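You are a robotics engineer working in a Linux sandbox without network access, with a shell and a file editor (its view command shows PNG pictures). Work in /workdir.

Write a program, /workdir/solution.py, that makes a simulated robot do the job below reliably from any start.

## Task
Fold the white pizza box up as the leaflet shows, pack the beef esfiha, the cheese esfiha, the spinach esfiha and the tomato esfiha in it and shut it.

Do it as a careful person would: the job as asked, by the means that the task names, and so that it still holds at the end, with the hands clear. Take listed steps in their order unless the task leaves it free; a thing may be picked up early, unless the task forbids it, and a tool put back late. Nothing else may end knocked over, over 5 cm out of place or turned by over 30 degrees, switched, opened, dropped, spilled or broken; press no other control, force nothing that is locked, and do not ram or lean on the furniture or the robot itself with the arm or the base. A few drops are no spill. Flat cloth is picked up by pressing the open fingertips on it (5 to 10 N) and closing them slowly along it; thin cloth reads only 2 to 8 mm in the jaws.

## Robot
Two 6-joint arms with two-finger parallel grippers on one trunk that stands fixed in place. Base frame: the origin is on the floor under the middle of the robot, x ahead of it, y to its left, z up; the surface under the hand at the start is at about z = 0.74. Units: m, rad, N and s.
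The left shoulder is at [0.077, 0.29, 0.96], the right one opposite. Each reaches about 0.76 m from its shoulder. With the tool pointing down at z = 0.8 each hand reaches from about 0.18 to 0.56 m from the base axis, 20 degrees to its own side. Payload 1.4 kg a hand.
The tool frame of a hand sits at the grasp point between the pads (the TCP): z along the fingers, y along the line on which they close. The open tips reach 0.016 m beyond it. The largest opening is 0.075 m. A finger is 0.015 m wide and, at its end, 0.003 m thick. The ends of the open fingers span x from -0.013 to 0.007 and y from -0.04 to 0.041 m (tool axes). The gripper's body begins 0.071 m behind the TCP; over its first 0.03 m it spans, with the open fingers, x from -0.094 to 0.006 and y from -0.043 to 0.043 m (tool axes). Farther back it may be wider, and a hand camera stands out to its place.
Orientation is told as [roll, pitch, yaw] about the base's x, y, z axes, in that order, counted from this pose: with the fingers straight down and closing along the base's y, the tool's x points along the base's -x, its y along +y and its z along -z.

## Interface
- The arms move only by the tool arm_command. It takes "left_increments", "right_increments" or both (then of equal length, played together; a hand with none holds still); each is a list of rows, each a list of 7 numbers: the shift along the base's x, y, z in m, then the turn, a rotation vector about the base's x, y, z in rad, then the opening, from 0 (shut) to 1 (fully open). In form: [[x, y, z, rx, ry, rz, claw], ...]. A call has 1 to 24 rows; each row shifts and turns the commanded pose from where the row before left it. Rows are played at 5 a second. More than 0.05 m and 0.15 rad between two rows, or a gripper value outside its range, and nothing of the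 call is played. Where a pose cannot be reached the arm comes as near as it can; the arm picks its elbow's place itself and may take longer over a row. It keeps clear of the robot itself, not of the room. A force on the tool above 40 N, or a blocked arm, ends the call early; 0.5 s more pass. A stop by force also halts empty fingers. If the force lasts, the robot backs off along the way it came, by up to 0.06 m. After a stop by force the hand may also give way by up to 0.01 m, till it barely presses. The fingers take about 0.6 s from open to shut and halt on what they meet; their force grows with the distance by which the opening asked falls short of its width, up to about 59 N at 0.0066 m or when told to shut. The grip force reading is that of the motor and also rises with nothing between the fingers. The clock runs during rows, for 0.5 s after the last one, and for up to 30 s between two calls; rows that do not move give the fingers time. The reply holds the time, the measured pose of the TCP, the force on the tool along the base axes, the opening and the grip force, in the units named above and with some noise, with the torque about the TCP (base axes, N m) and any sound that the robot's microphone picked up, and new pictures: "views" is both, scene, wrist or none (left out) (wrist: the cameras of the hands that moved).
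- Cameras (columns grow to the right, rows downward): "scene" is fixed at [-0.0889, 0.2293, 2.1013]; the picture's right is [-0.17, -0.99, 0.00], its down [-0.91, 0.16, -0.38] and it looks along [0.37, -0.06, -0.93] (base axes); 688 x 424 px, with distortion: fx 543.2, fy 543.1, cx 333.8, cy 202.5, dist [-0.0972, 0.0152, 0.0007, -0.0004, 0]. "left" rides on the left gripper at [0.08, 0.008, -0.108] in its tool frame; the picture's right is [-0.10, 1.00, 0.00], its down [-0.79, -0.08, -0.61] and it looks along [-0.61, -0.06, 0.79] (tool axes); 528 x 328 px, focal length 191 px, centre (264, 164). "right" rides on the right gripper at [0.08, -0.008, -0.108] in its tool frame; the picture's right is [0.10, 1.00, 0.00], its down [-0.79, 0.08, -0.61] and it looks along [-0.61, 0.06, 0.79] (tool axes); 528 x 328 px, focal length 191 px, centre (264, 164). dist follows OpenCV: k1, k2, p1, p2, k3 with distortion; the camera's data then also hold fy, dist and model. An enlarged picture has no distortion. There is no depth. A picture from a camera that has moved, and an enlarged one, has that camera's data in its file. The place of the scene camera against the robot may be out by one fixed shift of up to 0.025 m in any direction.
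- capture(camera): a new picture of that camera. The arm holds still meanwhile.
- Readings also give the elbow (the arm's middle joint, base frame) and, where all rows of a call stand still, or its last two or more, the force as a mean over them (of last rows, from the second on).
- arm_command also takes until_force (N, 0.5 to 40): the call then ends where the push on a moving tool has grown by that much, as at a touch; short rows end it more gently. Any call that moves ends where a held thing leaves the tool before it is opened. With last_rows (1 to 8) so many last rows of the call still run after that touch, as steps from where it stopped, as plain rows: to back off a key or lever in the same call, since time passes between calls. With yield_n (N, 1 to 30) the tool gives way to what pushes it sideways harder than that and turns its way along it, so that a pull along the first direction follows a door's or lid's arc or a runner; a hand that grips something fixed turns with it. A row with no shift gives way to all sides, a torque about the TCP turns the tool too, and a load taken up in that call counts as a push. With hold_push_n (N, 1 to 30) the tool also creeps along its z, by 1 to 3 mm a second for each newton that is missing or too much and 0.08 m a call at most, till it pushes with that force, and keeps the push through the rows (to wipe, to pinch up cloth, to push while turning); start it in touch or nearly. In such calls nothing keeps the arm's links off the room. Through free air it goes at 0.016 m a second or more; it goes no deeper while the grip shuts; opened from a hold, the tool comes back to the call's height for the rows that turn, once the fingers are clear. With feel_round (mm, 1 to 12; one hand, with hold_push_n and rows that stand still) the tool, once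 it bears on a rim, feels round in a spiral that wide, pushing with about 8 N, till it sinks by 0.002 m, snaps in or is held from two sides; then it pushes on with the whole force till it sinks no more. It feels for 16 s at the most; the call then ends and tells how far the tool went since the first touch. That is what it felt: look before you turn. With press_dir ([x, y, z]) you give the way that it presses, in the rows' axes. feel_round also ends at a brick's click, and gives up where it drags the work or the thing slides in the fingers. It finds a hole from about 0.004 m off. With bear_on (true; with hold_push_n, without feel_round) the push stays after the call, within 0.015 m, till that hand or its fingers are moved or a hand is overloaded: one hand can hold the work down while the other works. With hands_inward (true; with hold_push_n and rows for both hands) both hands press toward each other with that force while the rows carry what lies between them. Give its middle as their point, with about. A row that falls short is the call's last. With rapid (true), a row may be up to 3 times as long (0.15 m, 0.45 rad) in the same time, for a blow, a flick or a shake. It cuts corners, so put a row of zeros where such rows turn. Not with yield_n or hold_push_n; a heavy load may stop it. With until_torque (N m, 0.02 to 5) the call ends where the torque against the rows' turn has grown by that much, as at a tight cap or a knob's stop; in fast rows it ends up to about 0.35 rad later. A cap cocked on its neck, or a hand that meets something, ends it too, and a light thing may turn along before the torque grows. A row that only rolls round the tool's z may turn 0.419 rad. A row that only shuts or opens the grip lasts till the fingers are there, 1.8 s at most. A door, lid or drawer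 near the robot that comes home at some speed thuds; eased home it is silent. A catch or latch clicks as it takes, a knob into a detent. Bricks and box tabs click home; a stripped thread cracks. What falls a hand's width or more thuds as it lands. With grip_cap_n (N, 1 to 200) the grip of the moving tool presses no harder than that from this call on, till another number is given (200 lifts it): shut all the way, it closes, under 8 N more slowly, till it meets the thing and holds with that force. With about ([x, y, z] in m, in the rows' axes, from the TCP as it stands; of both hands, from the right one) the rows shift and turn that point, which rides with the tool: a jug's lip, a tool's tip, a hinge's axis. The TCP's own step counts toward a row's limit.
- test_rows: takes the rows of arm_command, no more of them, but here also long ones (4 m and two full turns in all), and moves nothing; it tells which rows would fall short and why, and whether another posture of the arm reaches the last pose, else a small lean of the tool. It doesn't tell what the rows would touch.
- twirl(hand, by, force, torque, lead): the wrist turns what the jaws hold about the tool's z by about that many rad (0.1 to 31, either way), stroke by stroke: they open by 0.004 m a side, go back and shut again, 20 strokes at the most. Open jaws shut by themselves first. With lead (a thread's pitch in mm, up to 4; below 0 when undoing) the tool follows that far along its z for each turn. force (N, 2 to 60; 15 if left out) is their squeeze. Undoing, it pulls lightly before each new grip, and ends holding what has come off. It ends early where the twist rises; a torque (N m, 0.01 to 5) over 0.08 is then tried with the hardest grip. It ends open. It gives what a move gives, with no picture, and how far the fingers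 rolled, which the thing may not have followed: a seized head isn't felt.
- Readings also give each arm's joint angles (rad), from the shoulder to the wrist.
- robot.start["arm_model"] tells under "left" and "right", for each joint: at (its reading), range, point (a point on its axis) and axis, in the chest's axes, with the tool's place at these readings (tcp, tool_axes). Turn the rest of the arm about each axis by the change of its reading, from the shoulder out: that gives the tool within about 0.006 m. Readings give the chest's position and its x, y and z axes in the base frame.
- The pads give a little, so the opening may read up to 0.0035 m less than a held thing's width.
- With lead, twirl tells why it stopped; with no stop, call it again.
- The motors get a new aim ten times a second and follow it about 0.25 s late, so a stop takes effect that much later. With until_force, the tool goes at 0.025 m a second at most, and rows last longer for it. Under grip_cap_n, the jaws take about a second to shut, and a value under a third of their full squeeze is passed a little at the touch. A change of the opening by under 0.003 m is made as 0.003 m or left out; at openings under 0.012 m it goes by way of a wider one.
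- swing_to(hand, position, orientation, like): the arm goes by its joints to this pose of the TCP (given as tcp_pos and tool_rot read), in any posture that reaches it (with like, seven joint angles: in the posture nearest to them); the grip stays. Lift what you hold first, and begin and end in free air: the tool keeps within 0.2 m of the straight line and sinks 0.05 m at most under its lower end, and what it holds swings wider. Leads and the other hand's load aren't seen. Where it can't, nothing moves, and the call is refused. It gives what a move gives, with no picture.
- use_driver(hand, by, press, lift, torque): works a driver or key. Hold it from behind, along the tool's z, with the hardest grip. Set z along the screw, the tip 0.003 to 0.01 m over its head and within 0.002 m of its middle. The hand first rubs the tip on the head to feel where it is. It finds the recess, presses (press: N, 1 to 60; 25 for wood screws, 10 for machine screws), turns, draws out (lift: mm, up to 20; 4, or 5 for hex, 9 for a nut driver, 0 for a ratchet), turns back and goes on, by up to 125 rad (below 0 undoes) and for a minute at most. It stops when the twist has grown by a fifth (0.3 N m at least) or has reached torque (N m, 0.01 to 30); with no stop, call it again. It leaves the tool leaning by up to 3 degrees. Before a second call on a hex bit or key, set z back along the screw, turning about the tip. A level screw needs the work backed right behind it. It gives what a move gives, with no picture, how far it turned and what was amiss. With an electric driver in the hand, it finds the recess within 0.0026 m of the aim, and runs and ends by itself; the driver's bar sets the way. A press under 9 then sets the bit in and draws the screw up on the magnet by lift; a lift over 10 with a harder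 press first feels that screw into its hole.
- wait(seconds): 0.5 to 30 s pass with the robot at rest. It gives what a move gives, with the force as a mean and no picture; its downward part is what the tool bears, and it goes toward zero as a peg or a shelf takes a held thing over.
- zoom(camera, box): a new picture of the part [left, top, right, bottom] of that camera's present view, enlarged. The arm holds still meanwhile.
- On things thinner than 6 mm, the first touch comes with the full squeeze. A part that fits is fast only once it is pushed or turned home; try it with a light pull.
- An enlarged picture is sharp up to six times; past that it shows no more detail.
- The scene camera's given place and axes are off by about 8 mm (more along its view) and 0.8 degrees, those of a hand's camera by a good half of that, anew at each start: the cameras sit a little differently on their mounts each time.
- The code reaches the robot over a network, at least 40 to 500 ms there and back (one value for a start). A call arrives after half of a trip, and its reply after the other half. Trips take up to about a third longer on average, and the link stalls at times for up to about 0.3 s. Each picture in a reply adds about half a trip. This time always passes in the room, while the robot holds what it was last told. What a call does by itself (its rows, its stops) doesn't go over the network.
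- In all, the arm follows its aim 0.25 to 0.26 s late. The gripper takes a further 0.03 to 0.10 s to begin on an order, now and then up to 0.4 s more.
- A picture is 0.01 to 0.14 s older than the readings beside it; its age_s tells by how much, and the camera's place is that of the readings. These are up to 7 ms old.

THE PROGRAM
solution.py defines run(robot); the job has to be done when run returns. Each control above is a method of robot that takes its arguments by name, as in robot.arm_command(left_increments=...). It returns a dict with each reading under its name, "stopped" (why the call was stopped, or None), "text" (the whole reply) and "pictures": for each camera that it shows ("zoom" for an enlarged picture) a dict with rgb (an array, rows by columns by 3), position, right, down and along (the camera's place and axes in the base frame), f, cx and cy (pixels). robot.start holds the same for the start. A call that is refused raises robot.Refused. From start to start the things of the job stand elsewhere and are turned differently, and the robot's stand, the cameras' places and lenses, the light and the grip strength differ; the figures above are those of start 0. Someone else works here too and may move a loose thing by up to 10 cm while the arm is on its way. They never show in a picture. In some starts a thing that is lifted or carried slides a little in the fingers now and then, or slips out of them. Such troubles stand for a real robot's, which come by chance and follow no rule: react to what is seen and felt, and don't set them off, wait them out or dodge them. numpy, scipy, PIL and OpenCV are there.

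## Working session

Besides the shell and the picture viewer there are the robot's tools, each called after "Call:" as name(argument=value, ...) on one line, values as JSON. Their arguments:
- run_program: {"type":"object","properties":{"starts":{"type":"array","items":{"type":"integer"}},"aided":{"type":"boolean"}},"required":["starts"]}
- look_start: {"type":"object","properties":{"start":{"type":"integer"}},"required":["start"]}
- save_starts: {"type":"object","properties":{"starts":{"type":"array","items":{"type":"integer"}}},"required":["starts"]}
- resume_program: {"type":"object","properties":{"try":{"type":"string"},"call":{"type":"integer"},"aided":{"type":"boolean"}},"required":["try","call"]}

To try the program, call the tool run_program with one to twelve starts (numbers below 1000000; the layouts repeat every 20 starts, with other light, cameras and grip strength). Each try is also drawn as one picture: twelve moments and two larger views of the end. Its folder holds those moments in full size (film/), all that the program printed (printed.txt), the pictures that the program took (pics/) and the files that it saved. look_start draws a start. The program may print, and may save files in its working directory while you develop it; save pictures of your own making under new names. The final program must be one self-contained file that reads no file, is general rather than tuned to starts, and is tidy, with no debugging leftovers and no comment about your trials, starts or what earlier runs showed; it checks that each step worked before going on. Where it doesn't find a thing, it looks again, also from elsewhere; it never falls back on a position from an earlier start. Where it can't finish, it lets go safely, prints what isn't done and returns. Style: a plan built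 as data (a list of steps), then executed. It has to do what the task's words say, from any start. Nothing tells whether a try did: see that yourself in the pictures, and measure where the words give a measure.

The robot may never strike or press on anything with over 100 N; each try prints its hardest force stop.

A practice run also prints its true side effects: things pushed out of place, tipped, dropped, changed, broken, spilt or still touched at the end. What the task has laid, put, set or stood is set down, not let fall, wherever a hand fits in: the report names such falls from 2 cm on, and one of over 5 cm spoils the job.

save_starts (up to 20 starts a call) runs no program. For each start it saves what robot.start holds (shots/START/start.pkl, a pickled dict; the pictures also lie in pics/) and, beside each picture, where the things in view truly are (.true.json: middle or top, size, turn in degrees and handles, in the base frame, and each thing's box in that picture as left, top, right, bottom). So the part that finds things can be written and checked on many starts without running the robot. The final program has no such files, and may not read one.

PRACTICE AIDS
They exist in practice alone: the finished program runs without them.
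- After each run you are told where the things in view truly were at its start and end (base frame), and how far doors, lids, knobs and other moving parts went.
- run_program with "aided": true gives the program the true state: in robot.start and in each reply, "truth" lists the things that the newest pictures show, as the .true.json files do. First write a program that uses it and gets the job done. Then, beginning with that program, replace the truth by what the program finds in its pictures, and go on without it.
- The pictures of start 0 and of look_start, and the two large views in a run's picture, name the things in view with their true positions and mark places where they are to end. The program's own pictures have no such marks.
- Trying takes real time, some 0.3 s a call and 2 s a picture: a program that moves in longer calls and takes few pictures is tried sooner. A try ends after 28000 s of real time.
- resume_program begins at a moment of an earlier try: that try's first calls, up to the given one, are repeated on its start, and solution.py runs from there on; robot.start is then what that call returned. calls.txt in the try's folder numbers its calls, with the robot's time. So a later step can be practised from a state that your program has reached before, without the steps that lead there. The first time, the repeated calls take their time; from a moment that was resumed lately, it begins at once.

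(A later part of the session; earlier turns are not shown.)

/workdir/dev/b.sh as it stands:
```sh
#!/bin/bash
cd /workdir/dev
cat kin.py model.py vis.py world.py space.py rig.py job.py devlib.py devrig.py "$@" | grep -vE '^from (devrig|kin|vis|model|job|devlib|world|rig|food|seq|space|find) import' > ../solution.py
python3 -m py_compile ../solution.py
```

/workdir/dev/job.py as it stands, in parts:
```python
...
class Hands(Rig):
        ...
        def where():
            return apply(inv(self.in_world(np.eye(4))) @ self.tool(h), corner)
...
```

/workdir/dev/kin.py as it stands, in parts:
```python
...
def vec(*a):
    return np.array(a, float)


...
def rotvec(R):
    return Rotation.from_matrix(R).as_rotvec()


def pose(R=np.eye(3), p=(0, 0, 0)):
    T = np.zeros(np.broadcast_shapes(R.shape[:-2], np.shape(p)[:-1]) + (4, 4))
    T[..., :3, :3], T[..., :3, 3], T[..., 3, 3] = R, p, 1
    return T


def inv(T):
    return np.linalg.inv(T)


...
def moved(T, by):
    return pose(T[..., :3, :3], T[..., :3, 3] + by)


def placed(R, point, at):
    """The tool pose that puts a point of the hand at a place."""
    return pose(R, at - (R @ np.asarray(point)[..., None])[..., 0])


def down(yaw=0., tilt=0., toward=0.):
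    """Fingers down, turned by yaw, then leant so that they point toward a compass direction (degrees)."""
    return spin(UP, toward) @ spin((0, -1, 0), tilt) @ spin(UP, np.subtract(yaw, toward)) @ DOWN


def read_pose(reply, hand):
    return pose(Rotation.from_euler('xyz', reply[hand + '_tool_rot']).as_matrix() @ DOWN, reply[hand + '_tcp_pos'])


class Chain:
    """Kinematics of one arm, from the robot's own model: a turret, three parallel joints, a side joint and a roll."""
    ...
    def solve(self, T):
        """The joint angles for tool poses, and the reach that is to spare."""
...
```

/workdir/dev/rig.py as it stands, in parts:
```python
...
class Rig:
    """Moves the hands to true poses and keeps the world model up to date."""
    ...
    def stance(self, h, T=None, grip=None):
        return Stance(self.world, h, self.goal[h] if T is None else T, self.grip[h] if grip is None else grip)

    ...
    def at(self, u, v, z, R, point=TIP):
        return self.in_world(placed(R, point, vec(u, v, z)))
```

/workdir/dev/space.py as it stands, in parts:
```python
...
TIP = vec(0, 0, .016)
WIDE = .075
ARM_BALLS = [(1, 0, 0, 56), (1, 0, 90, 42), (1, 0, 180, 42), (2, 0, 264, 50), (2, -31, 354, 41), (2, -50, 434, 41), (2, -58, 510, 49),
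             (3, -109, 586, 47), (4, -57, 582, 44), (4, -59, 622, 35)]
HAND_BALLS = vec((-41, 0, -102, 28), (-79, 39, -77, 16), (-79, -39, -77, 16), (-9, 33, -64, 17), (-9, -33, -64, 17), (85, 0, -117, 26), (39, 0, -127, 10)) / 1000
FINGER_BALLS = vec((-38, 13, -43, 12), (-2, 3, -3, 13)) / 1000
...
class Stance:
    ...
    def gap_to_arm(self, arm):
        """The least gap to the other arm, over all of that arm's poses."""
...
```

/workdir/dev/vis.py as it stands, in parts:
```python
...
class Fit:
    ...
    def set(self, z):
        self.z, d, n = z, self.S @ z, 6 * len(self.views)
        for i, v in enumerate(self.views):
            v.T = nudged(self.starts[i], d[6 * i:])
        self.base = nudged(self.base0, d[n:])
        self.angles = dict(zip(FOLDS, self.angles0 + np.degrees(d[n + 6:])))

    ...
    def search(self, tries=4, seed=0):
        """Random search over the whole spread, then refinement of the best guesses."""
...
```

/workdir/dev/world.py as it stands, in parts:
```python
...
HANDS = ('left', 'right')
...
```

```bash
cd /workdir/dev; cat devrig.py e13.py e10.py t16.py dry.py model.py
```

```text
from devlib import *
from job import *
import pickle, os, time
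np.set_printoptions(linewidth=200, suppress=True, precision=1)
class DevRig(Job):
    def __init__(self, robot, resume=None):
        self.log=[]; self.n=0; self.n_img=0; self.quiet=False
        if resume:
            d=pickle.load(open(resume,'rb'))
            class Fake: start=d['start']
            Job.__init__(self,Fake); self.robot=robot; self.start=d['start']
            for k,v in d['world'].items(): setattr(self.world,k,v)
            for k,v in d['rig'].items(): setattr(self,k,v)
            self.grip={h:min(g,WIDE) for h,g in self.grip.items()}
            if 'left_tcp_pos' in robot.start: self.last=robot.start; self.world.note(robot.start)
        else:
            Job.__init__(self,robot); self.start=robot.start
    def mark(self,name):
        w={k:v for k,v in vars(self.world).items() if k not in('chain',)}
        r={k:v for k,v in vars(self).items() if k not in('robot','world','log','start','n_img')}
        pickle.dump(dict(start=self.start,world=w,rig=r),open(f'state_{self.n}.pkl','wb')); print(f'== {name} @call {self.n}')
    def call(self,name,**kw):
        before=dict(x=self.world.x.copy(),P=self.world.P.astype('f4'),base=self.world.base.copy(),angles=dict(self.world.angles),seen_at=dict(self.world.seen_at)) if name in('capture','zoom') else None
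        r=Job.call(self,name,**kw); self.n+=1
        self.log.append((self.n,name,{k:v for k,v in kw.items() if 'incr' not in k},{k:v for k,v in r.items() if k!='pictures'},before,r.get('pictures'),{h:a.copy() for h,a in self.aim.items()}))
        self.reply=r
        if r.get('stopped'): print('STOP',self.n,r['stopped'][:90])
        for line in r['text'].split('\n'):
            if any(w in line.lower() for w in('sound','click','thud','heard','out of reach')): print('HEARD',self.n,line.replace('hand out of reach, approached as far as the arm can','')[:150])
        if 'out of reach' in r['text']:
            self.short=getattr(self,'short',0)+1
            if self.short>2: self.save(); raise SystemExit
        return r
    def look(self,*cameras,**kw):
        T0={h:self.world.tool(h) for h in HANDS}
        f=Job.look(self,*cameras,**kw)
        cv2.imwrite(f'fit_{self.n:03d}.jpg',np.hstack([cv2.resize(draw(v,f.base,f.angles),(528,328)) for v in f.views])[...,::-1])
        if not self.quiet: print('look',self.n,'%.2f'%f.share,*[str((self.world.tool(h)-T0[h])[:3,3]*1000) for h in cameras if h in HANDS],{k:round(a) for k,a in f.angles.items() if abs(a)>2})
        return f
    def tip(self,h,point=TIP):
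        B=true_box(self.reply); B=self.world.base if B is None else B
        return (apply(inv(B)@self.tool(h),point)+[0,0,CARD/2])*1000
    def say(self,tag,*hands):
        B=true_box(self.reply); T=things(self.reply).get('white pizza box',{})
        s='' if B is None else 'box%s t%s'%(np.r_[(B-self.world.base)[:2,3]*1000,np.degrees(rotvec(B[:3,:3]@self.world.base[:3,:3].T)[2])],T.get('tilt'))
        print(self.n,tag,*['%s%s F%s'%(h[0],self.tip(h),np.round(self.last.get(h+'_mean force',self.last[h+'_force']))) for h in hands],s,{k:round(a) for k,a in true_angles(self.reply).items() if abs(a)>1})
    def angs(self):
        old=getattr(self,'_angs',{}); new=true_angles(self.reply); ch={k:a for k,a in new.items() if abs(a-old.get(k,0))>1}
        self._angs={**old,**ch}; return ' '.join('%s=%d'%(k,round(a)) for k,a in ch.items())
    def trace(self,tag,h,point,extra):
        if tag in getattr(self,'mute',()): return
        if h is None: print(tag,extra); return
        B=true_box(self.reply); 
        print(self.n,tag,h[0],self.tip(h,point),'F',np.round(self.world.base[:3,:3].T@self.last[h+'_force']),extra,self.angs(),'' if B is None else (B-self.world.base)[:2,3]*1000)
    def see(self,*cameras):
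        q=self.quiet; self.quiet=True; f=Job.see(self,*cameras); self.quiet=q
        B=true_box(self.reply); W=self.world
        print(self.n,'see',cameras[0][0],'%.2f'%f.share,'' if B is None else np.r_[(W.base-B)[:3,3]*1000,np.degrees(rotvec(W.base[:3,:3]@B[:3,:3].T)[2])],' '.join('%s=%d(%+d)'%(k,round(a),round(W.angles[k]-a)) for k,a in true_angles(self.reply).items() if abs(a-getattr(self,'_angs',{}).get(k,0))>1 or abs(W.angles[k]-a)>2)); self.angs()
        if getattr(self,'cheat',True): sync(self)
        return f
    def steps(self,*steps):
        try:
            for name,*args in steps:
                print('##',name,*args); getattr(self,name)(*args); self.mark(name)
        finally: self.save()
    def save(self):
        pickle.dump(self.log,open('log.pkl','wb'))
def calibrate(A):
    W=A.world; W.base=true_box(A.start)
    park={'left':pose(down(30),[0.25,0.5,.95]),'right':pose(down(0),[0.3,-0.3,.95])}
    A.go('right',park['right'])
    for h,ps in (('left',[(0,.08,.14,down(-30)),(0,.05,.04,down(0)),(-.02,0,.1,down(60)),(0,0,.08,down(-80))]),('right',[(0,-.08,.14,down(70,20,70)),(0,-.06,.04,down(70,20,70)),(0,-.12,.08,down(10,10,70))])):
        for i,p in enumerate(ps):
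            A.go(h,A.at(*p),WIDE); A.look(h,tries=2)
            if i==1:
                ok=W.see_tips(h,A.call('zoom',camera=h,box=[170,110,358,227])['pictures']['zoom']); print('tips',ok,W.tip_miss,W.x[ARM[h]+24:ARM[h]+27]*1000)
        A.go(h,pose(A.goal[h][:3,:3],A.goal[h][:3,3]+[0,0,.08])); A.go(h,park[h])

def sync(A):
    B=true_box(A.reply)
    if B is not None: A.world.base=B
    A.world.angles.update(true_angles(A.reply))

def resumed(robot,run,n):
    import glob
    A=DevRig(robot,resume=glob.glob(f'/workdir/runs/{run:03d}_*/state_{n}.pkl')[0]); A.reply=robot.start; sync(A); A.angs(); return A
def run(robot):
    A=resumed(robot,36,86); A.mute=('felt',)
    A.steps(('fold_ear','fearN'),('fold_ear','fearF'),('fold_ear','bearN'),('fold_ear','bearF'))
def run(robot):
    A=Rig(robot); W=A.world; W.x[:]=0; rng=np.random.default_rng(1); out=[]
    T0={h:read_pose(robot.start,h) for h in HANDS}
    def row(a,b): return [*(b-a)[:3,3].tolist(),*rotvec(b[:3,:3]@a[:3,:3].T).tolist(),g]
    def sample(h,p):
        for _ in range(30):
            R=down(rng.uniform(-130,100) if h=='left' else rng.uniform(-60,140),rng.uniform(0,35) if h=='left' else rng.uniform(0,60),rng.uniform(-180,180) if h=='left' else rng.uniform(0,130))
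            if A.joints_for(h,pose(R,p)) is not None: return pose(R,p)
    for i in range(700):
        g=1. if i%2 else 0.
        if i%5==4:
            h='left'; R=T0['right'].copy(); R[:3,3]=(.3,-.4,1.)
            p=vec(rng.uniform(.36,.42),rng.uniform(-.05,.5),rng.uniform(.76,.82)); d=vec(-1,0,0)
        else:
            R=sample('right',vec(rng.uniform(.3,.5),rng.uniform(-.05,.2),rng.uniform(.755,.8)))
            if R is None: continue
            a=rng.uniform(0,np.pi); d=-vec(np.cos(a),np.sin(a),0); p=R[:3,3]-d*.27+[0,0,rng.uniform(0,.06)]+rng.normal(size=3)*[.02,.02,0]
        L=sample('left',p)
        if L is None: continue
        M=moved(T0['left'],[0,.3,0]); z=[0,0,0,0,0,0,g]
        l=[row(T0['left'],M),z,row(M,L)]+[[*(d*.012).tolist(),0,0,0,g]]*20
        r=[z,row(T0['right'],R)]+[z]*21
        try: t=robot.test_rows(left_increments=l,right_increments=r)['text']
        except robot.Refused as e: t='REFUSED '+str(e)
        out.append((L,R,d,g,t))
    pickle.dump(out,open('col.pkl','wb')); print(len(out)); print(out[0][4][:900]); print(out[3][4][:500])
from kin import *
import pickle,re
from scipy.optimize import least_squares
np.set_printoptions(precision=1,suppress=True,linewidth=200)
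st=pickle.load(open('../shots/17/start.pkl','rb')); C={h:Chain(st,h) for h in('left','right')}
c=pickle.load(open('../runs/021_start17/col.pkl','rb'))
rows=[]
for L,R,d,g,t in c:
    if 'right hand would' in t: continue
    m=re.search(r'\(row (\d+): ([^;]*)',t)
    k,why=(int(m[1]),m[2]) if m else (24,'ok')
    kind='arm' if 'other arm' in why else 'body' if 'body' in why else 'ok'
    def at(r): T=L.copy(); T[:3,3]+=d*.012*(r-3); return T
    if k>3: rows.append((at(k-1),R,g,'free',kind))
    if kind!='ok' and k>3: rows.append((at(k),R,g,kind,kind))
L=np.array([r[0] for r in rows]); R=np.array([r[1] for r in rows]); G=np.array([r[2] for r in rows]); K=np.array([r[3] for r in rows])
FL=C['left'].solve(L)[2]; FR=C['right'].solve(R)[2]
# link, x,y,z,r, pair(0 single,1 mirrored,2 finger)
S0=np.array([(0,0,0,0,55,0),(0,0,0,90,42,0),(0,0,0,180,42,0),(1,0,0,0,50,0),(1,-30,0,90,42,0),(1,-50,0,170,42,0),(1,-60,0,245,48,0),(2,-45,0,0,45,0),(3,0,0,0,42,0),(3,0,0,40,42,0),
    (4,-44,0,-100,36,0),(4,-75,35,-72,22,1),(4,-12,35,-72,22,1),(4,88,6,-117,28,0),(4,40,0,-128,16,0),(4,-35,8,-45,20,2),(4,-3,0,0,14,2)],float)
link=S0[:,0].astype(int); pair=S0[:,5]; LK=np.repeat(link,np.where(pair>0,2,1))
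def centres(F,S,G,mirror):
    out=[]
    for l,s,f in zip(link,S,pair):
        for sg in ((-1,1) if f else (mirror,)):
            p=np.tile(s[:3]/1000,(len(G),1)); p[:,1]=sg*(p[:,1]+(f==2)*G*.0375)
            out.append((F[l][:,:,:3]@p[:,:,None])[...,0]+F[l][:,:,3])
    return np.stack(out,1), np.repeat(S[:,3],np.where(pair>0,2,1))/1000
def dist(a,b): return np.sqrt(np.maximum((a*a).sum(-1)[:,:,None]+(b*b).sum(-1)[:,None]-2*a@b.transpose(0,2,1),0))
def gaps(x):
    S=x[:-5].reshape(-1,4); X0,Z0,Y0,zb,rb=x[-5:]/1000
    a,r=centres(FL,S,G,1); b,_=centres(FR,S,G,-1)
    arm=(dist(a,b)-r[:,None]-r).min((1,2))
    h=LK>=2; ah,rh=a[:,h],r[h]
    e=np.stack([ah[...,0]-X0,np.abs(ah[...,1])-Y0,np.abs(ah[...,2]-Z0+.01)-.01],-1)
    plat=(np.linalg.norm(np.maximum(e,0),axis=-1)+np.minimum(e.max(-1),0)-rh).min(1)
    own=(dist(ah,a[:,LK==0])-rh[:,None]-r[LK==0]).min((1,2))
    foot=(np.linalg.norm(ah-[.06,.3,zb],axis=-1)-rh-rb).min(1)
    return arm*1000,np.minimum(np.minimum(plat,own),foot)*1000,np.argmin([plat,own,foot],0)
x0=np.r_[S0[:,1:5].ravel(),150,880,420,900,60]
def res(x):
    arm,body,_=gaps(x)
    free=K=='free'
    return np.r_[.15*np.minimum(arm[free],0),.15*np.minimum(body[free],0),np.maximum(arm[K=='arm'],0),np.maximum(body[K=='body'],0),(x-x0)*np.r_[np.full(len(x)-5,.8),.02,.02,.02,.05,.05]]
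r=least_squares(res,x0,x_scale=10,max_nfev=40)
print(np.c_[link,r.x[:-5].reshape(-1,4),pair].round(0).astype(int).tolist(),r.x[-5:])
arm,body,w=gaps(r.x); print(np.bincount(w[K=='body']))
for n,v in (('free arm',arm[K=='free']),('free body',body[K=='free']),('hit arm',-arm[K=='arm']),('hit body',-body[K=='body'])): print(n,np.percentile(v,[0,1,3,10,50]))
from devrig import *
class Fake:
    def __init__(s,n): s.start=pickle.load(open(f'/workdir/shots/{n}/start.pkl','rb'))
class Dry(DevRig):
    """No robot: the arms do just what they are told."""
    def call(s,name,**kw):
        s.n+=1; s.rows=getattr(s,'rows',[]); s.rows.append((s.n,name,kw,{h:s.aim[h].copy() for h in HANDS}))
        for h in HANDS: s.world.q[h]=s.world.chain[h].solve(s.aim[h])[0]; s.world.read[h]=s.aim[h].copy()
        s.reply={}; return {'stopped':None,'text':''}
    def feel(s,*a): pass
    def see(s,*a): pass
    def mark(s,*a): pass
    def save(s): pass
    def trace(s,tag,h,p,extra):
        if h is None: print(tag,extra)
from kin import *

TABLE = 0.74
CARD = 0.003


def _panels():
    """The die-cut in mm: name -> (parent, hinge point, hinge axis, outline). u across, v toward the lid."""
    def both(half):
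        return half + [(-u, v) for u, v in half[::-1]]
    P = {
        'base': (None, (0, 0), (1, 0), both([(91.5, -96.6), (91.5, 96.6)])),
        'front': ('base', (0, -96.6), (-1, 0), both([(91.6, -144.5), (91.6, -96.6)])),
        'top': ('front', (0, -144.5), (-1, 0), both([(88.5, -151.4), (88.5, -144.5)])),
        'inner': ('top', (0, -151.4), (-1, 0), both([(33, -197), (35, -200), (65.5, -200), (67.5, -197), (85.8, -197), (88.5, -151.4)])),
        'back': ('base', (0, 96.6), (1, 0), both([(90.4, 96.6), (90.4, 144.7)])),
        'lid': ('back', (0, 144.7), (1, 0), both([(87, 144.7), (87, 327.5)])),
        'flap': ('lid', (0, 327.5), (1, 0), both([(82, 327.5), (70.6, 366.7)])),
    }
    for s, tag in ((-1, 'N'), (1, 'F')):
        def side(pts):
            return [(s * u, v) for u, v in pts][::s]
        P['side' + tag] = ('base', (s * 91.5, 0), (0, -s), side([(91.5, -93.3), (139.2, -93.3), (139.2, 93.3), (91.5, 93.3)]))
        P['fear' + tag] = ('side' + tag, (s * 116, -93.2), (-1, 0), side([(94.3, -152.8), (127, -152.8), (137.3, -133), (137.3, -93.2), (94.3, -93.2)]))
        P['bear' + tag] = ('side' + tag, (s * 116, 93.2), (1, 0), side([(94.3, 93.2), (137.3, 93.2), (137.3, 128.4), (127.2, 148.4), (94.3, 148.4)]))
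        P['wing' + tag] = ('lid', (s * 87, 236), (0, -s), side([(87, 150.8), (94.5, 152.2), (103, 157.8), (110.7, 166.9), (119, 179.3), (126.6, 194), (126.6, 304.5), (87, 320)]))
    return {k: (p, vec(*h, 0) / 1000, vec(*a, 0), np.array(o, float) / 1000) for k, (p, h, a, o) in P.items()}


PANELS = _panels()
FOLDS = [k for k in PANELS if k != 'base']


def panel_poses(base, angles):
    """Pose of each panel's middle plane (flat coordinates -> world); angles in degrees."""
    out = {'base': base}
    for name in FOLDS:
        parent, point, axis, _ = PANELS[name]
        out[name] = out[parent] @ turn_about(point, axis, np.radians(angles.get(name, 0)))
    return out


def box_pose(x, y, yaw):
    return pose(rot([0, 0, yaw]), [x, y, TABLE + CARD / 2])


def hand_shapes(opening):
    """Convex parts of a hand, in tool coordinates."""
    cuts = [grid((-.006, .007), (0, .002), (.016,)), grid((-.036, .007), (0, .008), (-.014,)),
            np.r_[grid((-.075, .008), (0,), (-.05,)), grid((-.075, -.004), (.035,), (-.055,))], grid((-.094, .008), (0, .035), (-.068,))]
    fingers = [(np.r_[a, b] + [0, opening / 2, 0]) * [1, s, 1] for a, b in zip(cuts, cuts[1:]) for s in (-1, 1)]
    return fingers + [grid((-.094, .008), (-.052, .052), (-.062, -.085)), grid((-.09, -.012), (-.033, .033), (-.085, -.18)),
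                      grid((-.02, .08), (-.012, .012), (-.125, -.135)), grid((.065, .11), (-.022, .022), (-.095, -.14))]
```

```bash
cd /workdir/dev; cat kin.py world.py
```

```text
from functools import lru_cache

import cv2
import numpy as np
from scipy.spatial import ConvexHull, cKDTree
from scipy.spatial.transform import Rotation

DEG = np.pi / 180
UP = np.array([0., 0., 1.])
DOWN = np.diag([-1., 1., -1.])
JOINTS = [0, 1, 3, 4, 5, 6]


def vec(*a):
    return np.array(a, float)


def unit(v):
    return np.asarray(v, float) / np.linalg.norm(v)


def dot(a, b):
    return (a * b).sum(-1)


def grid(*axes):
    """All combinations of the values, one a row."""
    return np.stack(np.meshgrid(*axes, indexing='ij'), -1).reshape(-1, len(axes)).astype(float)


def rot(turn):
    turn = np.array(turn, float)
    return Rotation.from_rotvec(turn.reshape(-1, 3)).as_matrix().reshape(turn.shape[:-1] + (3, 3))


def spin(axis, degrees):
    return rot(np.multiply.outer(np.radians(degrees), axis))


def rotvec(R):
    return Rotation.from_matrix(R).as_rotvec()


def pose(R=np.eye(3), p=(0, 0, 0)):
    T = np.zeros(np.broadcast_shapes(R.shape[:-2], np.shape(p)[:-1]) + (4, 4))
    T[..., :3, :3], T[..., :3, 3], T[..., 3, 3] = R, p, 1
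    return T


def inv(T):
    return np.linalg.inv(T)


def apply(T, pts):
    pts = np.asarray(pts, float)
    return pts @ np.swapaxes(T[..., :3, :3], -1, -2) + (T[..., :3, 3] if pts.ndim == 1 else T[..., None, :3, 3])


def turn_about(point, axis, angle):
    R = rot(np.multiply.outer(angle, axis))
    return pose(R, point - R @ point)


def moved(T, by):
    return pose(T[..., :3, :3], T[..., :3, 3] + by)


def placed(R, point, at):
    """The tool pose that puts a point of the hand at a place."""
    return pose(R, at - (R @ np.asarray(point)[..., None])[..., 0])


def down(yaw=0., tilt=0., toward=0.):
    """Fingers down, turned by yaw, then leant so that they point toward a compass direction (degrees)."""
    return spin(UP, toward) @ spin((0, -1, 0), tilt) @ spin(UP, np.subtract(yaw, toward)) @ DOWN


def read_pose(reply, hand):
    return pose(Rotation.from_euler('xyz', reply[hand + '_tool_rot']).as_matrix() @ DOWN, reply[hand + '_tcp_pos'])


class Chain:
    """Kinematics of one arm, from the robot's own model: a turret, three parallel joints, a side joint and a roll."""

    def __init__(self, start, hand):
        model = start['arm_model'][hand]
        self.at, self.range = np.array(model['at'])[JOINTS], np.array(model['range'])[JOINTS]
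        self.points = np.array(model['point'])[JOINTS] + start['chest position']
        self.axes = np.array([unit(model['axis'][j]) for j in JOINTS])
        u, _, vt = np.linalg.svd(np.array(model['tool_axes']).T)
        self.tool = pose(u @ vt, np.array(model['tcp']) + start['chest position'])
        self.upright = self.frames(vec(0, 0, 0, 0, np.pi / 2, 0))
        self.stack = np.array([apply(f, p) for f, p in zip(self.upright, self.points)])
        self.stack[4, 0], self.stack[5] = self.stack[5, 0], (self.upright[5] @ self.tool)[:3, 3]

    def frames(self, q):
        T, out = np.eye(4), []
        for j in range(6):
            T = T @ turn_about(self.points[j], self.axes[j], q[..., j] - self.at[j])
            out.append(T)
        return out

    def forward(self, q):
        return self.frames(q)[5] @ self.tool

    def jacobian(self, q, point):
        """How a point that rides on the hand shifts, and how the hand turns, with each joint."""
        F = self.frames(q)
        axes = np.array([f[:3, :3] @ a for f, a in zip(F, self.axes)])
        points = np.array([apply(f, p) for f, p in zip(F, self.points)])
        return np.vstack([np.cross(axes, point - points).T, axes.T])

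    def solve(self, T):
        """The joint angles for tool poses, and the reach that is to spare."""
        out, upper, fore, wrist, hand = np.diff(self.stack, axis=0)
        x, y, z, p = np.moveaxis(T[..., :3, :], -1, 0)
        to = p - hand[2] * z - hand[0] * x - self.stack[0]
        heading = np.arctan2(to[..., 1], to[..., 0])
        ahead = np.stack([np.cos(heading), np.sin(heading), 0 * heading], -1)
        side, pitch = np.cross(UP, ahead), np.arctan2(dot(z, ahead), z[..., 2])
        a, b = dot(to, ahead) - out[0] - wrist[2] * np.sin(pitch), to[..., 2] - out[2] - wrist[2] * np.cos(pitch)
        l1, l2 = upper[2], np.linalg.norm(fore)
        bend = np.arccos(np.clip((a * a + b * b - l1 * l1 - l2 * l2) / (2 * l1 * l2), -1, 1))
        lean = np.arctan2(a, b) - np.arctan2(l2 * np.sin(bend), l1 + l2 * np.cos(bend))
        elbow = bend + np.arctan2(-fore[0], fore[2])
        pin = ahead * np.cos(pitch)[..., None] - UP * np.sin(pitch)[..., None]
        sense = np.sign(self.axes[0][2])
        q = [sense * heading, lean, elbow, (pitch - lean - elbow + np.pi) % (2 * np.pi) - np.pi,
             np.arccos(np.clip(sense * dot(z, side), -1, 1)), sense * np.arctan2(-dot(pin, y), dot(pin, x))]
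        return np.stack(q, -1), l1 + l2 - np.hypot(a, b)
from vis import *

HANDS = ('left', 'right')
ARM = {'left': 0, 'right': 30}
SCENE, BOX, FOLD, STATES = 60, 66, 72, 72 + len(FOLDS)
PLAY = vec(.25, .12, .15, .3, .35, .3) * DEG
APEX = vec(.005, .001, .0155)


class World:
    """A Kalman filter over the arms' errors, the cameras' mounts, the box's pose and its folds."""

    def __init__(self, start):
        self.chain = {h: Chain(start, h) for h in HANDS}
        self.mount = {h: inv(read_pose(start, h)) @ View(start['pictures'][h]).given for h in HANDS}
        self.q = {h: self.chain[h].at.copy() for h in HANDS}
        self.seen_at = dict(self.q)
        self.opening = {h: .075 for h in HANDS}
        self.read = {h: read_pose(start, h) for h in HANDS}
        self.x = np.zeros(STATES)
        arm = np.r_[vec(1.3, 1.5, 1.5, 3, 1.5, 3) * DEG, vec(1, 1, 1, 1, 1, .7) * DEG, vec(0, .08, .15, 1, 2, 0) * DEG, PLAY, [.003] * 3, [.4 * DEG] * 3]
        self.P = np.diag(np.r_[arm, arm, [.015] * 3, [.8 * DEG] * 3, np.zeros(STATES - BOX)] ** 2)
        for h in HANDS:
            self.x[ARM[h] + 12:ARM[h] + 18] = vec(0, .1, .1, .4, -.5, 0) * DEG
            s, along = slice(ARM[h] + 24, ARM[h] + 27), self.mount[h][:3, 2]
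            self.P[s, s] += np.outer(along, along) * .006 ** 2
        along = start['pictures']['scene']['along']
        self.P[SCENE:SCENE + 3, SCENE:SCENE + 3] += np.outer(along, along) * .015 ** 2
        self.base = box_pose(.4, .15, 0)
        self.angles = dict.fromkeys(FOLDS, 0.)

    def note(self, reply):
        for h in HANDS:
            self.q[h] = np.array(reply[h + '_joint angles'])[JOINTS]
            self.opening[h], self.read[h] = reply[h + '_opening'], read_pose(reply, h)

    def _terms(self, h, q):
        """How the joints' true angles depend on the state: offset, slope, sag under gravity, play."""
        ch = self.chain[h]
        F = ch.frames(q)
        P = [apply(f, p) for f, p in zip(F, ch.points)]
        masses = [(1.3, (P[1] + P[2]) / 2), (.9, (P[2] + P[3]) / 2), (.45, (P[3] + P[4]) / 2), (.4, P[5]), (.7, apply(F[5] @ ch.tool, [-.04, 0, -.1]))]
        load = [np.cross(sum(9.81 * m * (c - P[j]) for m, c in masses[max(j - 1, 0):]), F[j][..., :3, :3] @ ch.axes[j])[..., 2] for j in range(6)]
        return np.stack([np.ones_like(q), q - vec(.5, .7, 1.3, .9, 1.57, 0), np.stack(load, -1), np.ones_like(q)], -2)

    def joint_error(self, h, q):
        return (self._terms(h, q) * self.x[ARM[h]:ARM[h] + 24].reshape(4, 6)).sum(-2)

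    def true_of(self, h, T, q):
        """Where the tool truly is when it reads T at the joint angles q."""
        ch = self.chain[h]
        return ch.forward(q + self.joint_error(h, q)) @ inv(ch.forward(q)) @ T

    def tool(self, h):
        return self.true_of(h, self.read[h], self.q[h])

    def command_for(self, h, true):
        """The joint readings at which the joints truly stand at these angles."""
        return true - self.joint_error(h, true - self.joint_error(h, true))

    def camera_mount(self, h):
        return nudged(self.mount[h], self.x[ARM[h] + 24:ARM[h] + 30])

    def view(self, camera, pic):
        """A view, placed as well as is known, and the Jacobian of its pose."""
        v, A = View(pic), np.zeros((6, STATES))
        if camera == 'scene':
            v.T = nudged(v.given, self.x[SCENE:BOX])
            A[:, SCENE:BOX] = np.eye(6)
        else:
            q, i = self.q[camera], ARM[camera]
            keep = np.exp(-np.abs(q - self.seen_at[camera]) / .6 - .05)
            self.seen_at[camera] = q
            s = slice(i + 18, i + 24)
            self.x[s] *= keep
            self.P[s] *= keep[:, None]
            self.P[:, s] *= keep
            self.P[s, s] += np.diag(PLAY ** 2 * (1 - keep ** 2))
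            tool = self.true_of(camera, v.given @ inv(self.mount[camera]), q)
            v.T = tool @ self.camera_mount(camera)
            J = self.chain[camera].jacobian(q + self.joint_error(camera, q), v.T[:3, 3])
            A[:, i:i + 24] = np.tile(J, 4) * self._terms(camera, q).ravel()
            A[:, i + 24:i + 30] = np.kron(np.eye(2), tool[:3, :3])
        v.A, v.camera = A, camera
        self._hide_arms(v)
        return v

    def _hide_arms(self, v):
        mask = np.zeros(v.hidden.shape, 'u1')
        for h in HANDS:
            tool, ch = self.tool(h), self.chain[h]
            parts = [apply(tool, s) for s in hand_shapes(self.opening[h])]
            if h == v.camera:
                parts = parts[:-2]
            else:
                P = [apply(f, p) for f, p in zip(ch.frames(self.q[h] + self.joint_error(h, self.q[h])), ch.points)]
                ball = grid(*[(-.036, .036)] * 3)
                parts += [np.r_[a + ball, b + ball] for a, b in zip(P, P[1:] + [apply(tool, [-.045, 0, -.15])])]
            for part in parts:
                px, depth = v.project(part)
                if (depth > .02).sum() > 2:
                    hull = cv2.convexHull(np.int32(np.clip(px[depth > .02], -5000, 5000)))
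                    cv2.fillConvexPoly(mask, hull, 1)
                    cv2.polylines(mask, [hull], True, 1, int(np.clip(.007 * v.f / depth.max(), 3, 40)))
        v.hidden = mask > 0

    def doubt(self, shift=0., turn=0., **folds):
        """Allows for the box having moved (m, degrees); folds: name=(angle, spread), in degrees."""
        self.P[[BOX, BOX + 1, BOX + 5], [BOX, BOX + 1, BOX + 5]] += vec(shift, shift, turn * DEG) ** 2
        for name, (angle, spread) in folds.items():
            i = FOLD + FOLDS.index(name)
            self.angles[name], self.P[i], self.P[:, i] = self.angles[name] if angle is None else angle, 0, 0
            self.P[i, i] = (spread * DEG) ** 2

    def fit(self, views, tries=0):
        w, U = np.linalg.eigh(self.P)
        L = U * np.sqrt(np.maximum(w, 0))
        A = np.vstack([v.A for v in views] + [np.eye(STATES)[BOX:]])
        noise = np.eye(len(A), 6 * len(views)) * np.tile([.0003] * 3 + [.08 * DEG] * 3, len(views))
        fit = Fit(views, self.base, self.angles, np.hstack([A @ L, noise]))
        fit.gain = L @ fit.basis[:, :STATES].T
        return fit.search(tries) if tries else fit.refine()

    def accept(self, fit):
        self.x[:BOX] += (fit.gain @ fit.z)[:BOX]
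        self.P = self.P - fit.gain @ (np.eye(len(fit.z)) - fit.cov) @ fit.gain.T
        self.base, self.angles = fit.base, fit.angles

    def correct(self, d, H, K):
        self.x[:BOX] += d[:BOX]
        self.base, self.P = nudged(self.base, d[BOX:]), self.P - K @ H @ self.P

    def touched(self, h, point, too_high):
        """Learns from a point of a hand, in the base frame, that was believed higher than it is."""
        q, H = self.q[h], np.zeros((1, STATES))
        H[0, ARM[h]:ARM[h] + 24] = np.tile(self.chain[h].jacobian(q + self.joint_error(h, q), point)[2], 4) * self._terms(h, q).ravel()
        K = self.P @ H.T / (H @ self.P @ H.T + .0005 ** 2)
        self.correct(-K[:, 0] * too_high, H, K)

    def see_tips(self, h, pic):
        """Places the hand's camera against the open fingertips, seen before a bright ground."""
        v = View(pic, self.camera_mount(h))
        tips = (APEX + [0, self.opening[h] / 2, 0]) * vec((1, -1, 1), (1, 1, 1))
        seen = []
        for px in v.project(tips)[0]:
            x0, y0 = np.maximum(np.int32(px - 50), 0)
            patch = v.gray[y0:y0 + 100, x0:x0 + 100]
            dark, light = np.percentile(patch, [2, 70])
            _, label = cv2.connectedComponents(np.uint8(patch < dark + .3 * (light - dark)))
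            finger = label == label[-1, patch[-1].argmin()]
            top = np.flatnonzero(finger.any(1))[0]
            if top < 2 or light < 1.4 * dark:
                return False
            seen += [x0 + np.nonzero(finger[top:top + 4])[1].mean(), y0 + top - .8]

        def shown(d):
            v.T = nudged(self.camera_mount(h), d)
            return v.project(tips)[0].ravel()
        s, d, H = slice(ARM[h] + 24, ARM[h] + 30), np.zeros(STATES), np.zeros((4, STATES))
        for _ in range(3):
            H[:, s] = np.array([(shown(d[s] + e) - shown(d[s])) / 1e-4 for e in np.eye(6) * 1e-4]).T
            K = self.P @ H.T @ np.linalg.inv(H @ self.P @ H.T + np.eye(4) * .7 ** 2)
            d = K @ (seen - shown(d[s]) + H @ d)
        self.tip_miss = seen - shown(d[s])
        if np.abs(self.tip_miss).max() > 3:
            return False
        self.correct(d, H, K)
        return True
```

```bash
cd /workdir/dev; cat > e16.py <<'EOF'
def run(robot):
    A=Rig(robot); W=A.world; W.x[:]=0; rng=np.random.default_rng(5); out=[]
    T0={h:read_pose(robot.start,h) for h in HANDS}
    def row(a,b,g): return [*(b-a)[:3,3].tolist(),*rotvec(b[:3,:3]@a[:3,:3].T).tolist(),g]
    def sample(h,p,g):
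        to=p-W.chain[h].points[0]; hd=np.degrees(np.arctan2(to[1],to[0]))
        R=down(hd+rng.uniform(-115,115,30),rng.uniform(0,1,30)**1.5*55,hd+rng.uniform(-100,100,30))
        S=A.stance(h,placed(R,TIP,p),g*WIDE); ok=np.flatnonzero((S.reach>.005)&(S.body>.005))
        return S.T[ok[0]] if len(ok) else None
    t0=time.time()
    while len(out)<1700 and time.time()-t0<1500:
        g={h:float(rng.choice([0,0,1])) for h in HANDS}
        body=len(out)%6==5
        if body:
            R=T0['right'].copy(); R[:3,3]=(.3,-.4,1.)
            L=sample('left',vec(rng.uniform(.25,.33),rng.uniform(-.1,.55),rng.uniform(.742,.88)),g['left']); d=vec(-1,0,0)
        else:
            R=sample('right',vec(rng.uniform(.26,.52),rng.uniform(-.12,.22),rng.uniform(.742,.82)),g['right'])
            if R is None: continue
            a=rng.uniform(-.3,np.pi+.3); d=-vec(np.cos(a),np.sin(a),0); p=R[:3,3]-d*rng.uniform(.1,.3); p[2]=rng.uniform(.742,.88)
            L=sample('left',p,g['left'])
        if L is None: continue
        line=moved(L,np.outer(np.arange(-20,50)*.005,d)); S=A.stance('left',line,g['left']*WIDE)
        gap=S.body if body else S.gap_to_arm(A.stance('right',R,g['right']*WIDE))
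        k=np.argmax(gap<0)
        if k<11 or (S.reach[k-11:k+4]<0).any() or (not body and (S.body[k-11:k+1]<0).any()): continue
        L=line[k-11]; M=moved(T0['left'],[0,.3,0]); z=lambda h:[0,0,0,0,0,0,g[h]]
        l=[row(T0['left'],M,g['left']),z('left'),row(M,L,g['left'])]+[[*(d*.005).tolist(),0,0,0,g['left']]]*21
        r=[z('right'),row(T0['right'],R,g['right'])]+[z('right')]*22
        try: t=robot.test_rows(left_increments=l,right_increments=r)['text']
        except robot.Refused as e: t='REFUSED '+str(e)
        out.append((L,R,d,g,t))
    pickle.dump(out,open('col.pkl','wb')); print(len(out),time.time()-t0); print(out[0][4][:500]); print(out[3][4][:500])
EOF
./b.sh e16.py
```

```text
(no output)
```

Call:
run_program(starts=[17], aided=true)

```text
start 17: the program ran to its end; ended at 135 s after 1700 calls; force stops 0; side effects: none; picture: runs/039_start17/film.png
truly, at the start (base frame, m): white pizza box middle [0.381, 0.153, 0.741], turned 14.0 degrees; beef esfiha middle [0.253, -0.211, 0.752], turned -97.0 degrees; white pizza box inside top [0.381, 0.155, 0.743], turned 14.0 degrees; cheese esfiha middle [0.327, -0.163, 0.752], turned -27.0 degrees; spinach esfiha middle [0.388, -0.227, 0.752], turned 43.0 degrees; tomato esfiha middle [0.462, -0.179, 0.752], turned 113.0 degrees; esfiha tray middle [0.358, -0.195, 0.744], turned -97.0 degrees; white pizza box left side middle [0.269, 0.125, 0.741], turned to 0.0 degrees (shut 90.0, open 0.0); white pizza box left front ear middle [0.299, 0.006, 0.741], turned to -0.0 degrees (shut 90.0, open 0.0); white pizza box front wall middle [0.41, 0.036, 0.741], turned to -0.0 degrees (shut 90.0, open 0.0); white pizza box wall top middle [0.417, 0.009, 0.741], turned to -0.0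 degrees (shut 90.0, open 0.0); white pizza box inner wall middle [0.424, -0.017, 0.741], turned to 0.0 degrees (shut 90.0, open 0.0); white pizza box left back ear middle [0.24, 0.242, 0.741], turned to 0.0 degrees (shut 90.0, open 0.0); white pizza box back wall middle [0.352, 0.27, 0.741], turned to -0.0 degrees (shut 90.0, open 0.0); white pizza box right side middle [0.494, 0.181, 0.741], turned to 0.0 degrees (shut 90.0, open 0.0); white pizza box right front ear middle [0.523, 0.062, 0.741], turned to -0.0 degrees (shut 90.0, open 0.0)
truly, at the end (base frame, m): white pizza box middle [0.381, 0.153, 0.741], turned 14.0 degrees; beef esfiha middle [0.253, -0.211, 0.752], turned -97.0 degrees; white pizza box inside top [0.381, 0.155, 0.743], turned 14.0 degrees; cheese esfiha middle [0.327, -0.163, 0.752], turned -27.0 degrees; spinach esfiha middle [0.388, -0.227, 0.752], turned 43.0 degrees; tomato esfiha middle [0.462, -0.179, 0.752], turned 113.0 degrees; esfiha tray middle [0.358, -0.195, 0.744], turned -97.0 degrees; white pizza box left side middle [0.269, 0.125, 0.741], turned to 0.0 degrees (shut 90.0, open 0.0); white pizza box left front ear middle [0.299, 0.006, 0.741], turned to -0.0 degrees (shut 90.0, open 0.0); white pizza box front wall middle [0.41, 0.036, 0.741], turned to -0.0 degrees (shut 90.0, open 0.0); white pizza box wall top middle [0.417, 0.009, 0.741], turned to -0.0 degrees (shut 90.0, open 0.0); white pizza box inner wall middle [0.424, -0.017, 0.741], turned to 0.0 degrees (shut 90.0, open 0.0); white pizza box left back ear middle [0.24, 0.242, 0.741], turned to 0.0 degrees (shut 90.0, open 0.0); white pizza box back wall middle [0.352, 0.27, 0.741], turned to -0.0 degrees (shut 90.0, open 0.0); white pizza box right side middle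 [0.494, 0.181, 0.741], turned to 0.0 degrees (shut 90.0, open 0.0); white pizza box right front ear middle [0.523, 0.062, 0.741], turned to -0.0 degrees (shut 90.0, open 0.0)
truly, parts that move: white pizza box left side turns from 90 (shut) to 0 (open) degrees: 0 at the start, 0 to 0 on the way, 0 at the end; white pizza box left front ear turns from 90 (shut) to 0 (open) degrees: -0 at the start, -0 to -0 on the way, -0 at the end; white pizza box front wall turns from 90 (shut) to 0 (open) degrees: -0 at the start, -0 to -0 on the way, -0 at the end; white pizza box wall top turns from 90 (shut) to 0 (open) degrees: -0 at the start, -0 to -0 on the way, -0 at the end; white pizza box inner wall turns from 90 (shut) to 0 (open) degrees: 0 at the start, 0 to 0 on the way, 0 at the end; white pizza box left back ear turns from 90 (shut) to 0 (open) degrees: 0 at the start, 0 to 0 on the way, 0 at the end; white pizza box back wall turns from 90 (shut) to 0 (open) degrees: -0 at the start, -0 to -0 on the way, -0 at the end; white pizza box right side turns from 90 (shut) to 0 (open) degrees: 0 at the start, 0 to 0 on the way, 0 at the end
1700 430.9531135559082
left hand would fall short: row 14, 15, 16, 17, 18, 19, 20, 21, 22, 23, 24 (row 14: the arm would meet the other arm; short by 0.006 m and 0.0 rad; another posture of the arm reaches the last pose)
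every row is in reach
```

```bash
cd /workdir/dev; cat > t26.py <<'EOF'
from space import *
import pickle,re,sys
np.set_printoptions(precision=1,suppress=True,linewidth=200)
st=pickle.load(open('../shots/17/start.pkl','rb')); C={h:Chain(st,h) for h in('left','right')}
rows=[]
for f,step in (('039',.005),('021',.012)):
  for n,(L,R,d,g,t) in enumerate(pickle.load(open(f'../runs/{f}_start17/col.pkl','rb'))):
    if not isinstance(g,dict): g={'left':g,'right':g}
    m=re.search(r'left hand would fall short: [^(]*\(row (\d+): ([^;]*)',t); m2=re.search(r'right hand would fall short: [^(]*\(row (\d+): ([^;]*)',t)
    k,why=(int(m[1]),m[2]) if m else (25,'ok')
    if m2 and int(m2[1])<k or 'REFUSED' in t: continue
    kind='arm' if 'other arm' in why else 'body' if 'body' in why else 'ok'
    if k>3: rows.append((moved(L,d*step*(k-4)),R,g['left'],g['right'],'free',n))
    if kind!='ok' and k>3: rows.append((moved(L,d*step*(k-3)),R,g['left'],g['right'],kind,n))
L,R,GL,GR,K,N=[np.array([r[i] for r in rows]) for i in range(6)]
def frames(h,T):
    ch=C[h]; F=ch.frames(ch.solve(T)[0])
    return np.stack([F[j]@inv(ch.upright[j])@pose(p=ch.stack[1]) for j in range(5)]+[F[5]@ch.tool],1)
FL,FR=frames('left',L),frames('right',R)
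# link, x,y,z,r, kind (0 single on the middle plane,1 pair,2 finger pair)
S=[(j,x,0,z,r,0) for j,x,z,r in ARM_BALLS]+[(5,*(b*1000),int(b[1]>0)) for b in HAND_BALLS if b[1]>=0]+[(5,*(b*1000),2) for b in FINGER_BALLS]
S=np.array(S,float)
def expand(S):
    idx=np.repeat(np.arange(len(S)),np.where(S[:,5]>0,2,1)); sg=np.where(np.r_[False,idx[1:]==idx[:-1]],-1,1); return idx,sg
def centres(F,S,G):
    idx,sg=expand(S); P=np.tile(S[idx,1:4],(len(G),1,1)); P[...,1]=sg*(P[...,1]+(S[idx,5]==2)*G[:,None]*37.5)
    Fi=F[:,S[idx,0].astype(int)]; return (Fi[...,:3,:3]@P[...,None])[...,0]+Fi[...,:3,3]*1000,Fi[...,:3,:3]
def gaps(S,plat):
    idx,sg=expand(S); (a,Ra),(b,Rb)=centres(FL,S,GL),centres(FR,S,GR); r=S[idx,4]; n=len(a); ar=np.arange(n)
    D=np.sqrt(np.maximum((a*a).sum(-1)[:,:,None]+(b*b).sum(-1)[:,None]-2*a@b.transpose(0,2,1),0))-r[:,None]-r
    i,j=np.unravel_index(D.reshape(n,-1).argmin(1),D.shape[1:]); u=a[ar,i]-b[ar,j]; u/=np.linalg.norm(u,axis=1)[:,None]
    def grad(J,i,Rm,u):
        g=np.einsum('nij,ni->nj',Rm[ar,i],u); g[:,1]*=sg[i]*(S[idx[i],5]>0); np.add.at(J,(ar,idx[i]),np.c_[g,-np.ones(n)])
    J=np.zeros((n,len(S),4)); grad(J,i,Ra,u); grad(J,j,Rb,-u)
    lo,hi=vec(-300,-440,plat[1]),vec(plat[0],440,plat[2]); e=a-np.clip(a,lo,hi); d=np.linalg.norm(e,axis=-1)-r; d[:,S[idx,0]<3]=999
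    k=d.argmin(1); v=e[ar,k]/(np.linalg.norm(e[ar,k],axis=1)[:,None]+1e-9); JB=np.zeros_like(J); grad(JB,k,Ra,v)
    JP=np.c_[-v[:,0],-np.minimum(v[:,2],0),-np.maximum(v[:,2],0)]
    return D[ar,i,j],np.c_[J.reshape(n,-1),np.zeros((n,3))],d[ar,k],np.c_[JB.reshape(n,-1),JP],idx[i],idx[j],idx[k]
def fit(S,plat,use,its=40):
    S=S.copy(); plat=plat.copy(); S0=S.copy()
    for it in range(its):
        ga,Ja,gb,Jb,*_=gaps(S,plat); fr=K=='free'
        sets=[(ga,Ja,fr&(ga<0),.5),(gb,Jb,fr&(gb<0),.5),(ga,Ja,(K=='arm')&(ga>0),1),(gb,Jb,(K=='body')&(gb>0)&(gb<25),1)]
        w=[c/np.sqrt(1+np.abs(g[m&use])/8) for g,J,m,c in sets]
        A=np.vstack([J[m&use]*x[:,None] for (g,J,m,c),x in zip(sets,w)]); y=np.concatenate([-g[m&use]*x for (g,J,m,c),x in zip(sets,w)])
        pr=np.r_[(S-S0)[:,1:5].ravel(),0,0,0]*.02
        d=np.linalg.solve(A.T@A+np.eye(A.shape[1])*1.5,A.T@y-pr)*.7
        S[:,1:5]+=d[:-3].reshape(-1,4); plat+=d[-3:]; S[:,4]=np.maximum(S[:,4],8)
    return S,plat,(y**2).sum()
def report(S,plat,use):
    ga,_,gb,_,i,j,k=gaps(S,plat)
    print(len(S),*[n+str(np.percentile(v[m&use],[0,1,3,10,50])) for n,v,m in (('free',ga,K=='free'),(' hit',-ga,K=='arm'),(' freeb',gb,K=='free'),(' hitb',-gb,K=='body'))])
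if __name__=='__main__':
    plat=vec(185,847,867); tr=N%5>0; print({k:(K==k).sum() for k in set(K)}); report(S,plat,tr|~tr)
    S,plat,c=fit(S,plat,tr); report(S,plat,~tr); rng=np.random.default_rng(0)
    for rnd in range(12):
        ga,Ja,gb,Jb,i,j,k=gaps(S,plat); e=np.where(K=='arm',np.maximum(ga,0),np.where(K=='free',.5*np.minimum(ga,0),0))**2
        bad=np.bincount(i,e,len(S))+np.bincount(j,e,len(S)); best=None
        for b in np.argsort(-bad)[:3]:
          for t in range(2):
            n=S[b].copy(); d=rng.normal(size=3)*.4*n[4]*(1,n[5]>0,1); T=S.copy(); T[b,1:4]-=d*.5; n[1:4]+=d; n[4]*=.85
            if t and not n[5]: n[5]=1; n[2]=.3*n[4]; n[4]*=.85
            o=fit(np.vstack([T,n]),plat,tr,14)
            if best is None or o[2]<best[2]: best=o
        S,plat,c=best; print(round(c),end=' '); report(S,plat,~tr); sys.stdout.flush()
        pickle.dump((S,plat),open(f'/tmp/balls{len(S)}.pkl','wb'))
EOF
timeout 560 python3 t26.py
```

```text
{np.str_('arm'): np.int64(1209), np.str_('free'): np.int64(2141), np.str_('body'): np.int64(394)}
17 free[-48.5 -32.5 -27.7 -20.   -4.4]  hit[-32.4 -17.3 -12.3  -3.6  10.1]  freeb[-26.  -18.7 -12.4  -4.4 110.7]  hitb[-35.6 -23.7 -16.9  -5.9   8.2]
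17 free[-14.7 -11.5 -10.4  -7.2   2.4]  hit[-14.7  -9.7  -7.   -2.9   4.9]  freeb[-15.6 -11.6  -8.   -8.  101.6]  hitb[-7.5 -3.2  1.1  6.   8. ]
7451 18 free[-13.3 -12.4 -10.2  -7.    2.2]  hit[-15.3  -7.   -5.3  -1.1   5. ]  freeb[-13.3  -8.   -8.   -8.  101.9]  hitb[-5.  -4.6 -0.5  4.2  8. ]
7083 19 free[-14.5 -10.9  -9.3  -6.4   2.1]  hit[-11.4  -8.5  -4.4  -1.    5. ]  freeb[-12.7  -8.2  -8.2  -8.  100.7]  hitb[-4.8 -4.1 -0.5  4.4  8. ]
6188 20 free[-12.  -10.4  -8.5  -5.9   1.8]  hit[-12.4  -6.2  -3.9  -1.2   4.3]  freeb[-13.7  -8.   -8.   -8.   97.8]  hitb[-5.1 -0.9  1.7  6.2  8. ]
6053 21 free[-13.9 -10.2  -9.1  -5.9   1.9]  hit[-14.8  -6.6  -4.   -1.    4.3]  freeb[-14.5  -8.   -8.   -8.   97. ]  hitb[-6.   0.4  2.9  8.   8. ]
5866 22 free[-11.8 -10.   -8.7  -5.9   1.9]  hit[-13.7  -7.2  -4.   -1.6   4.3]  freeb[-16.5  -8.   -8.   -8.   96.2]  hitb[-5.8  1.1  4.1  8.   8. ]
5756 23 free[-12.1 -10.   -8.8  -6.2   2. ]  hit[-13.6  -7.6  -4.   -0.9   4.8]  freeb[-16.6  -8.   -8.   -8.   95.8]  hitb[-5.6  1.3  4.6  8.   8. ]
5730 24 free[-12.5 -10.4  -8.8  -6.3   1.8]  hit[-13.7  -7.7  -3.8  -1.3   4.7]  freeb[-16.3  -8.1  -8.1  -8.   95.5]  hitb[-5.8  0.3  4.1  8.   8. ]
5786 25 free[-13.2 -11.   -9.3  -6.2   1.8]  hit[-13.9  -7.5  -4.2  -1.3   4.6]  freeb[-16.6  -8.   -8.   -8.   95. ]  hitb[-5.4  1.8  5.4  8.   8. ]
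5793 26 free[-12.3 -10.8  -9.4  -5.9   1.7]  hit[-14.   -6.9  -4.1  -0.8   4.5]  freeb[-18.8  -8.   -8.   -8.   94.8]  hitb[-4.3  3.   8.   8.   8. ]
5735 27 free[-12.5 -10.9  -9.5  -5.7   1.7]  hit[-14.1  -7.2  -4.6  -1.    4.4]  freeb[-20.5  -8.   -8.   -8.   93.4]  hitb[-3.9  3.8  8.   8.   8. ]
5695 28 free[-12.6 -11.3  -9.   -5.7   1.7]  hit[-14.5  -6.7  -4.6  -0.8   4.3]  freeb[-22.1  -8.   -8.   -8.   93.8]  hitb[-4.8  3.1  8.   8.   8. ]
5702 29 free[-12.9 -10.7  -9.4  -5.9   1.7]  hit[-15.2  -6.8  -4.8  -0.9   4.3]  freeb[-22.9  -8.   -8.   -8.   93.2]  hitb[-4.5  3.6  8.   8.   8. ]
```

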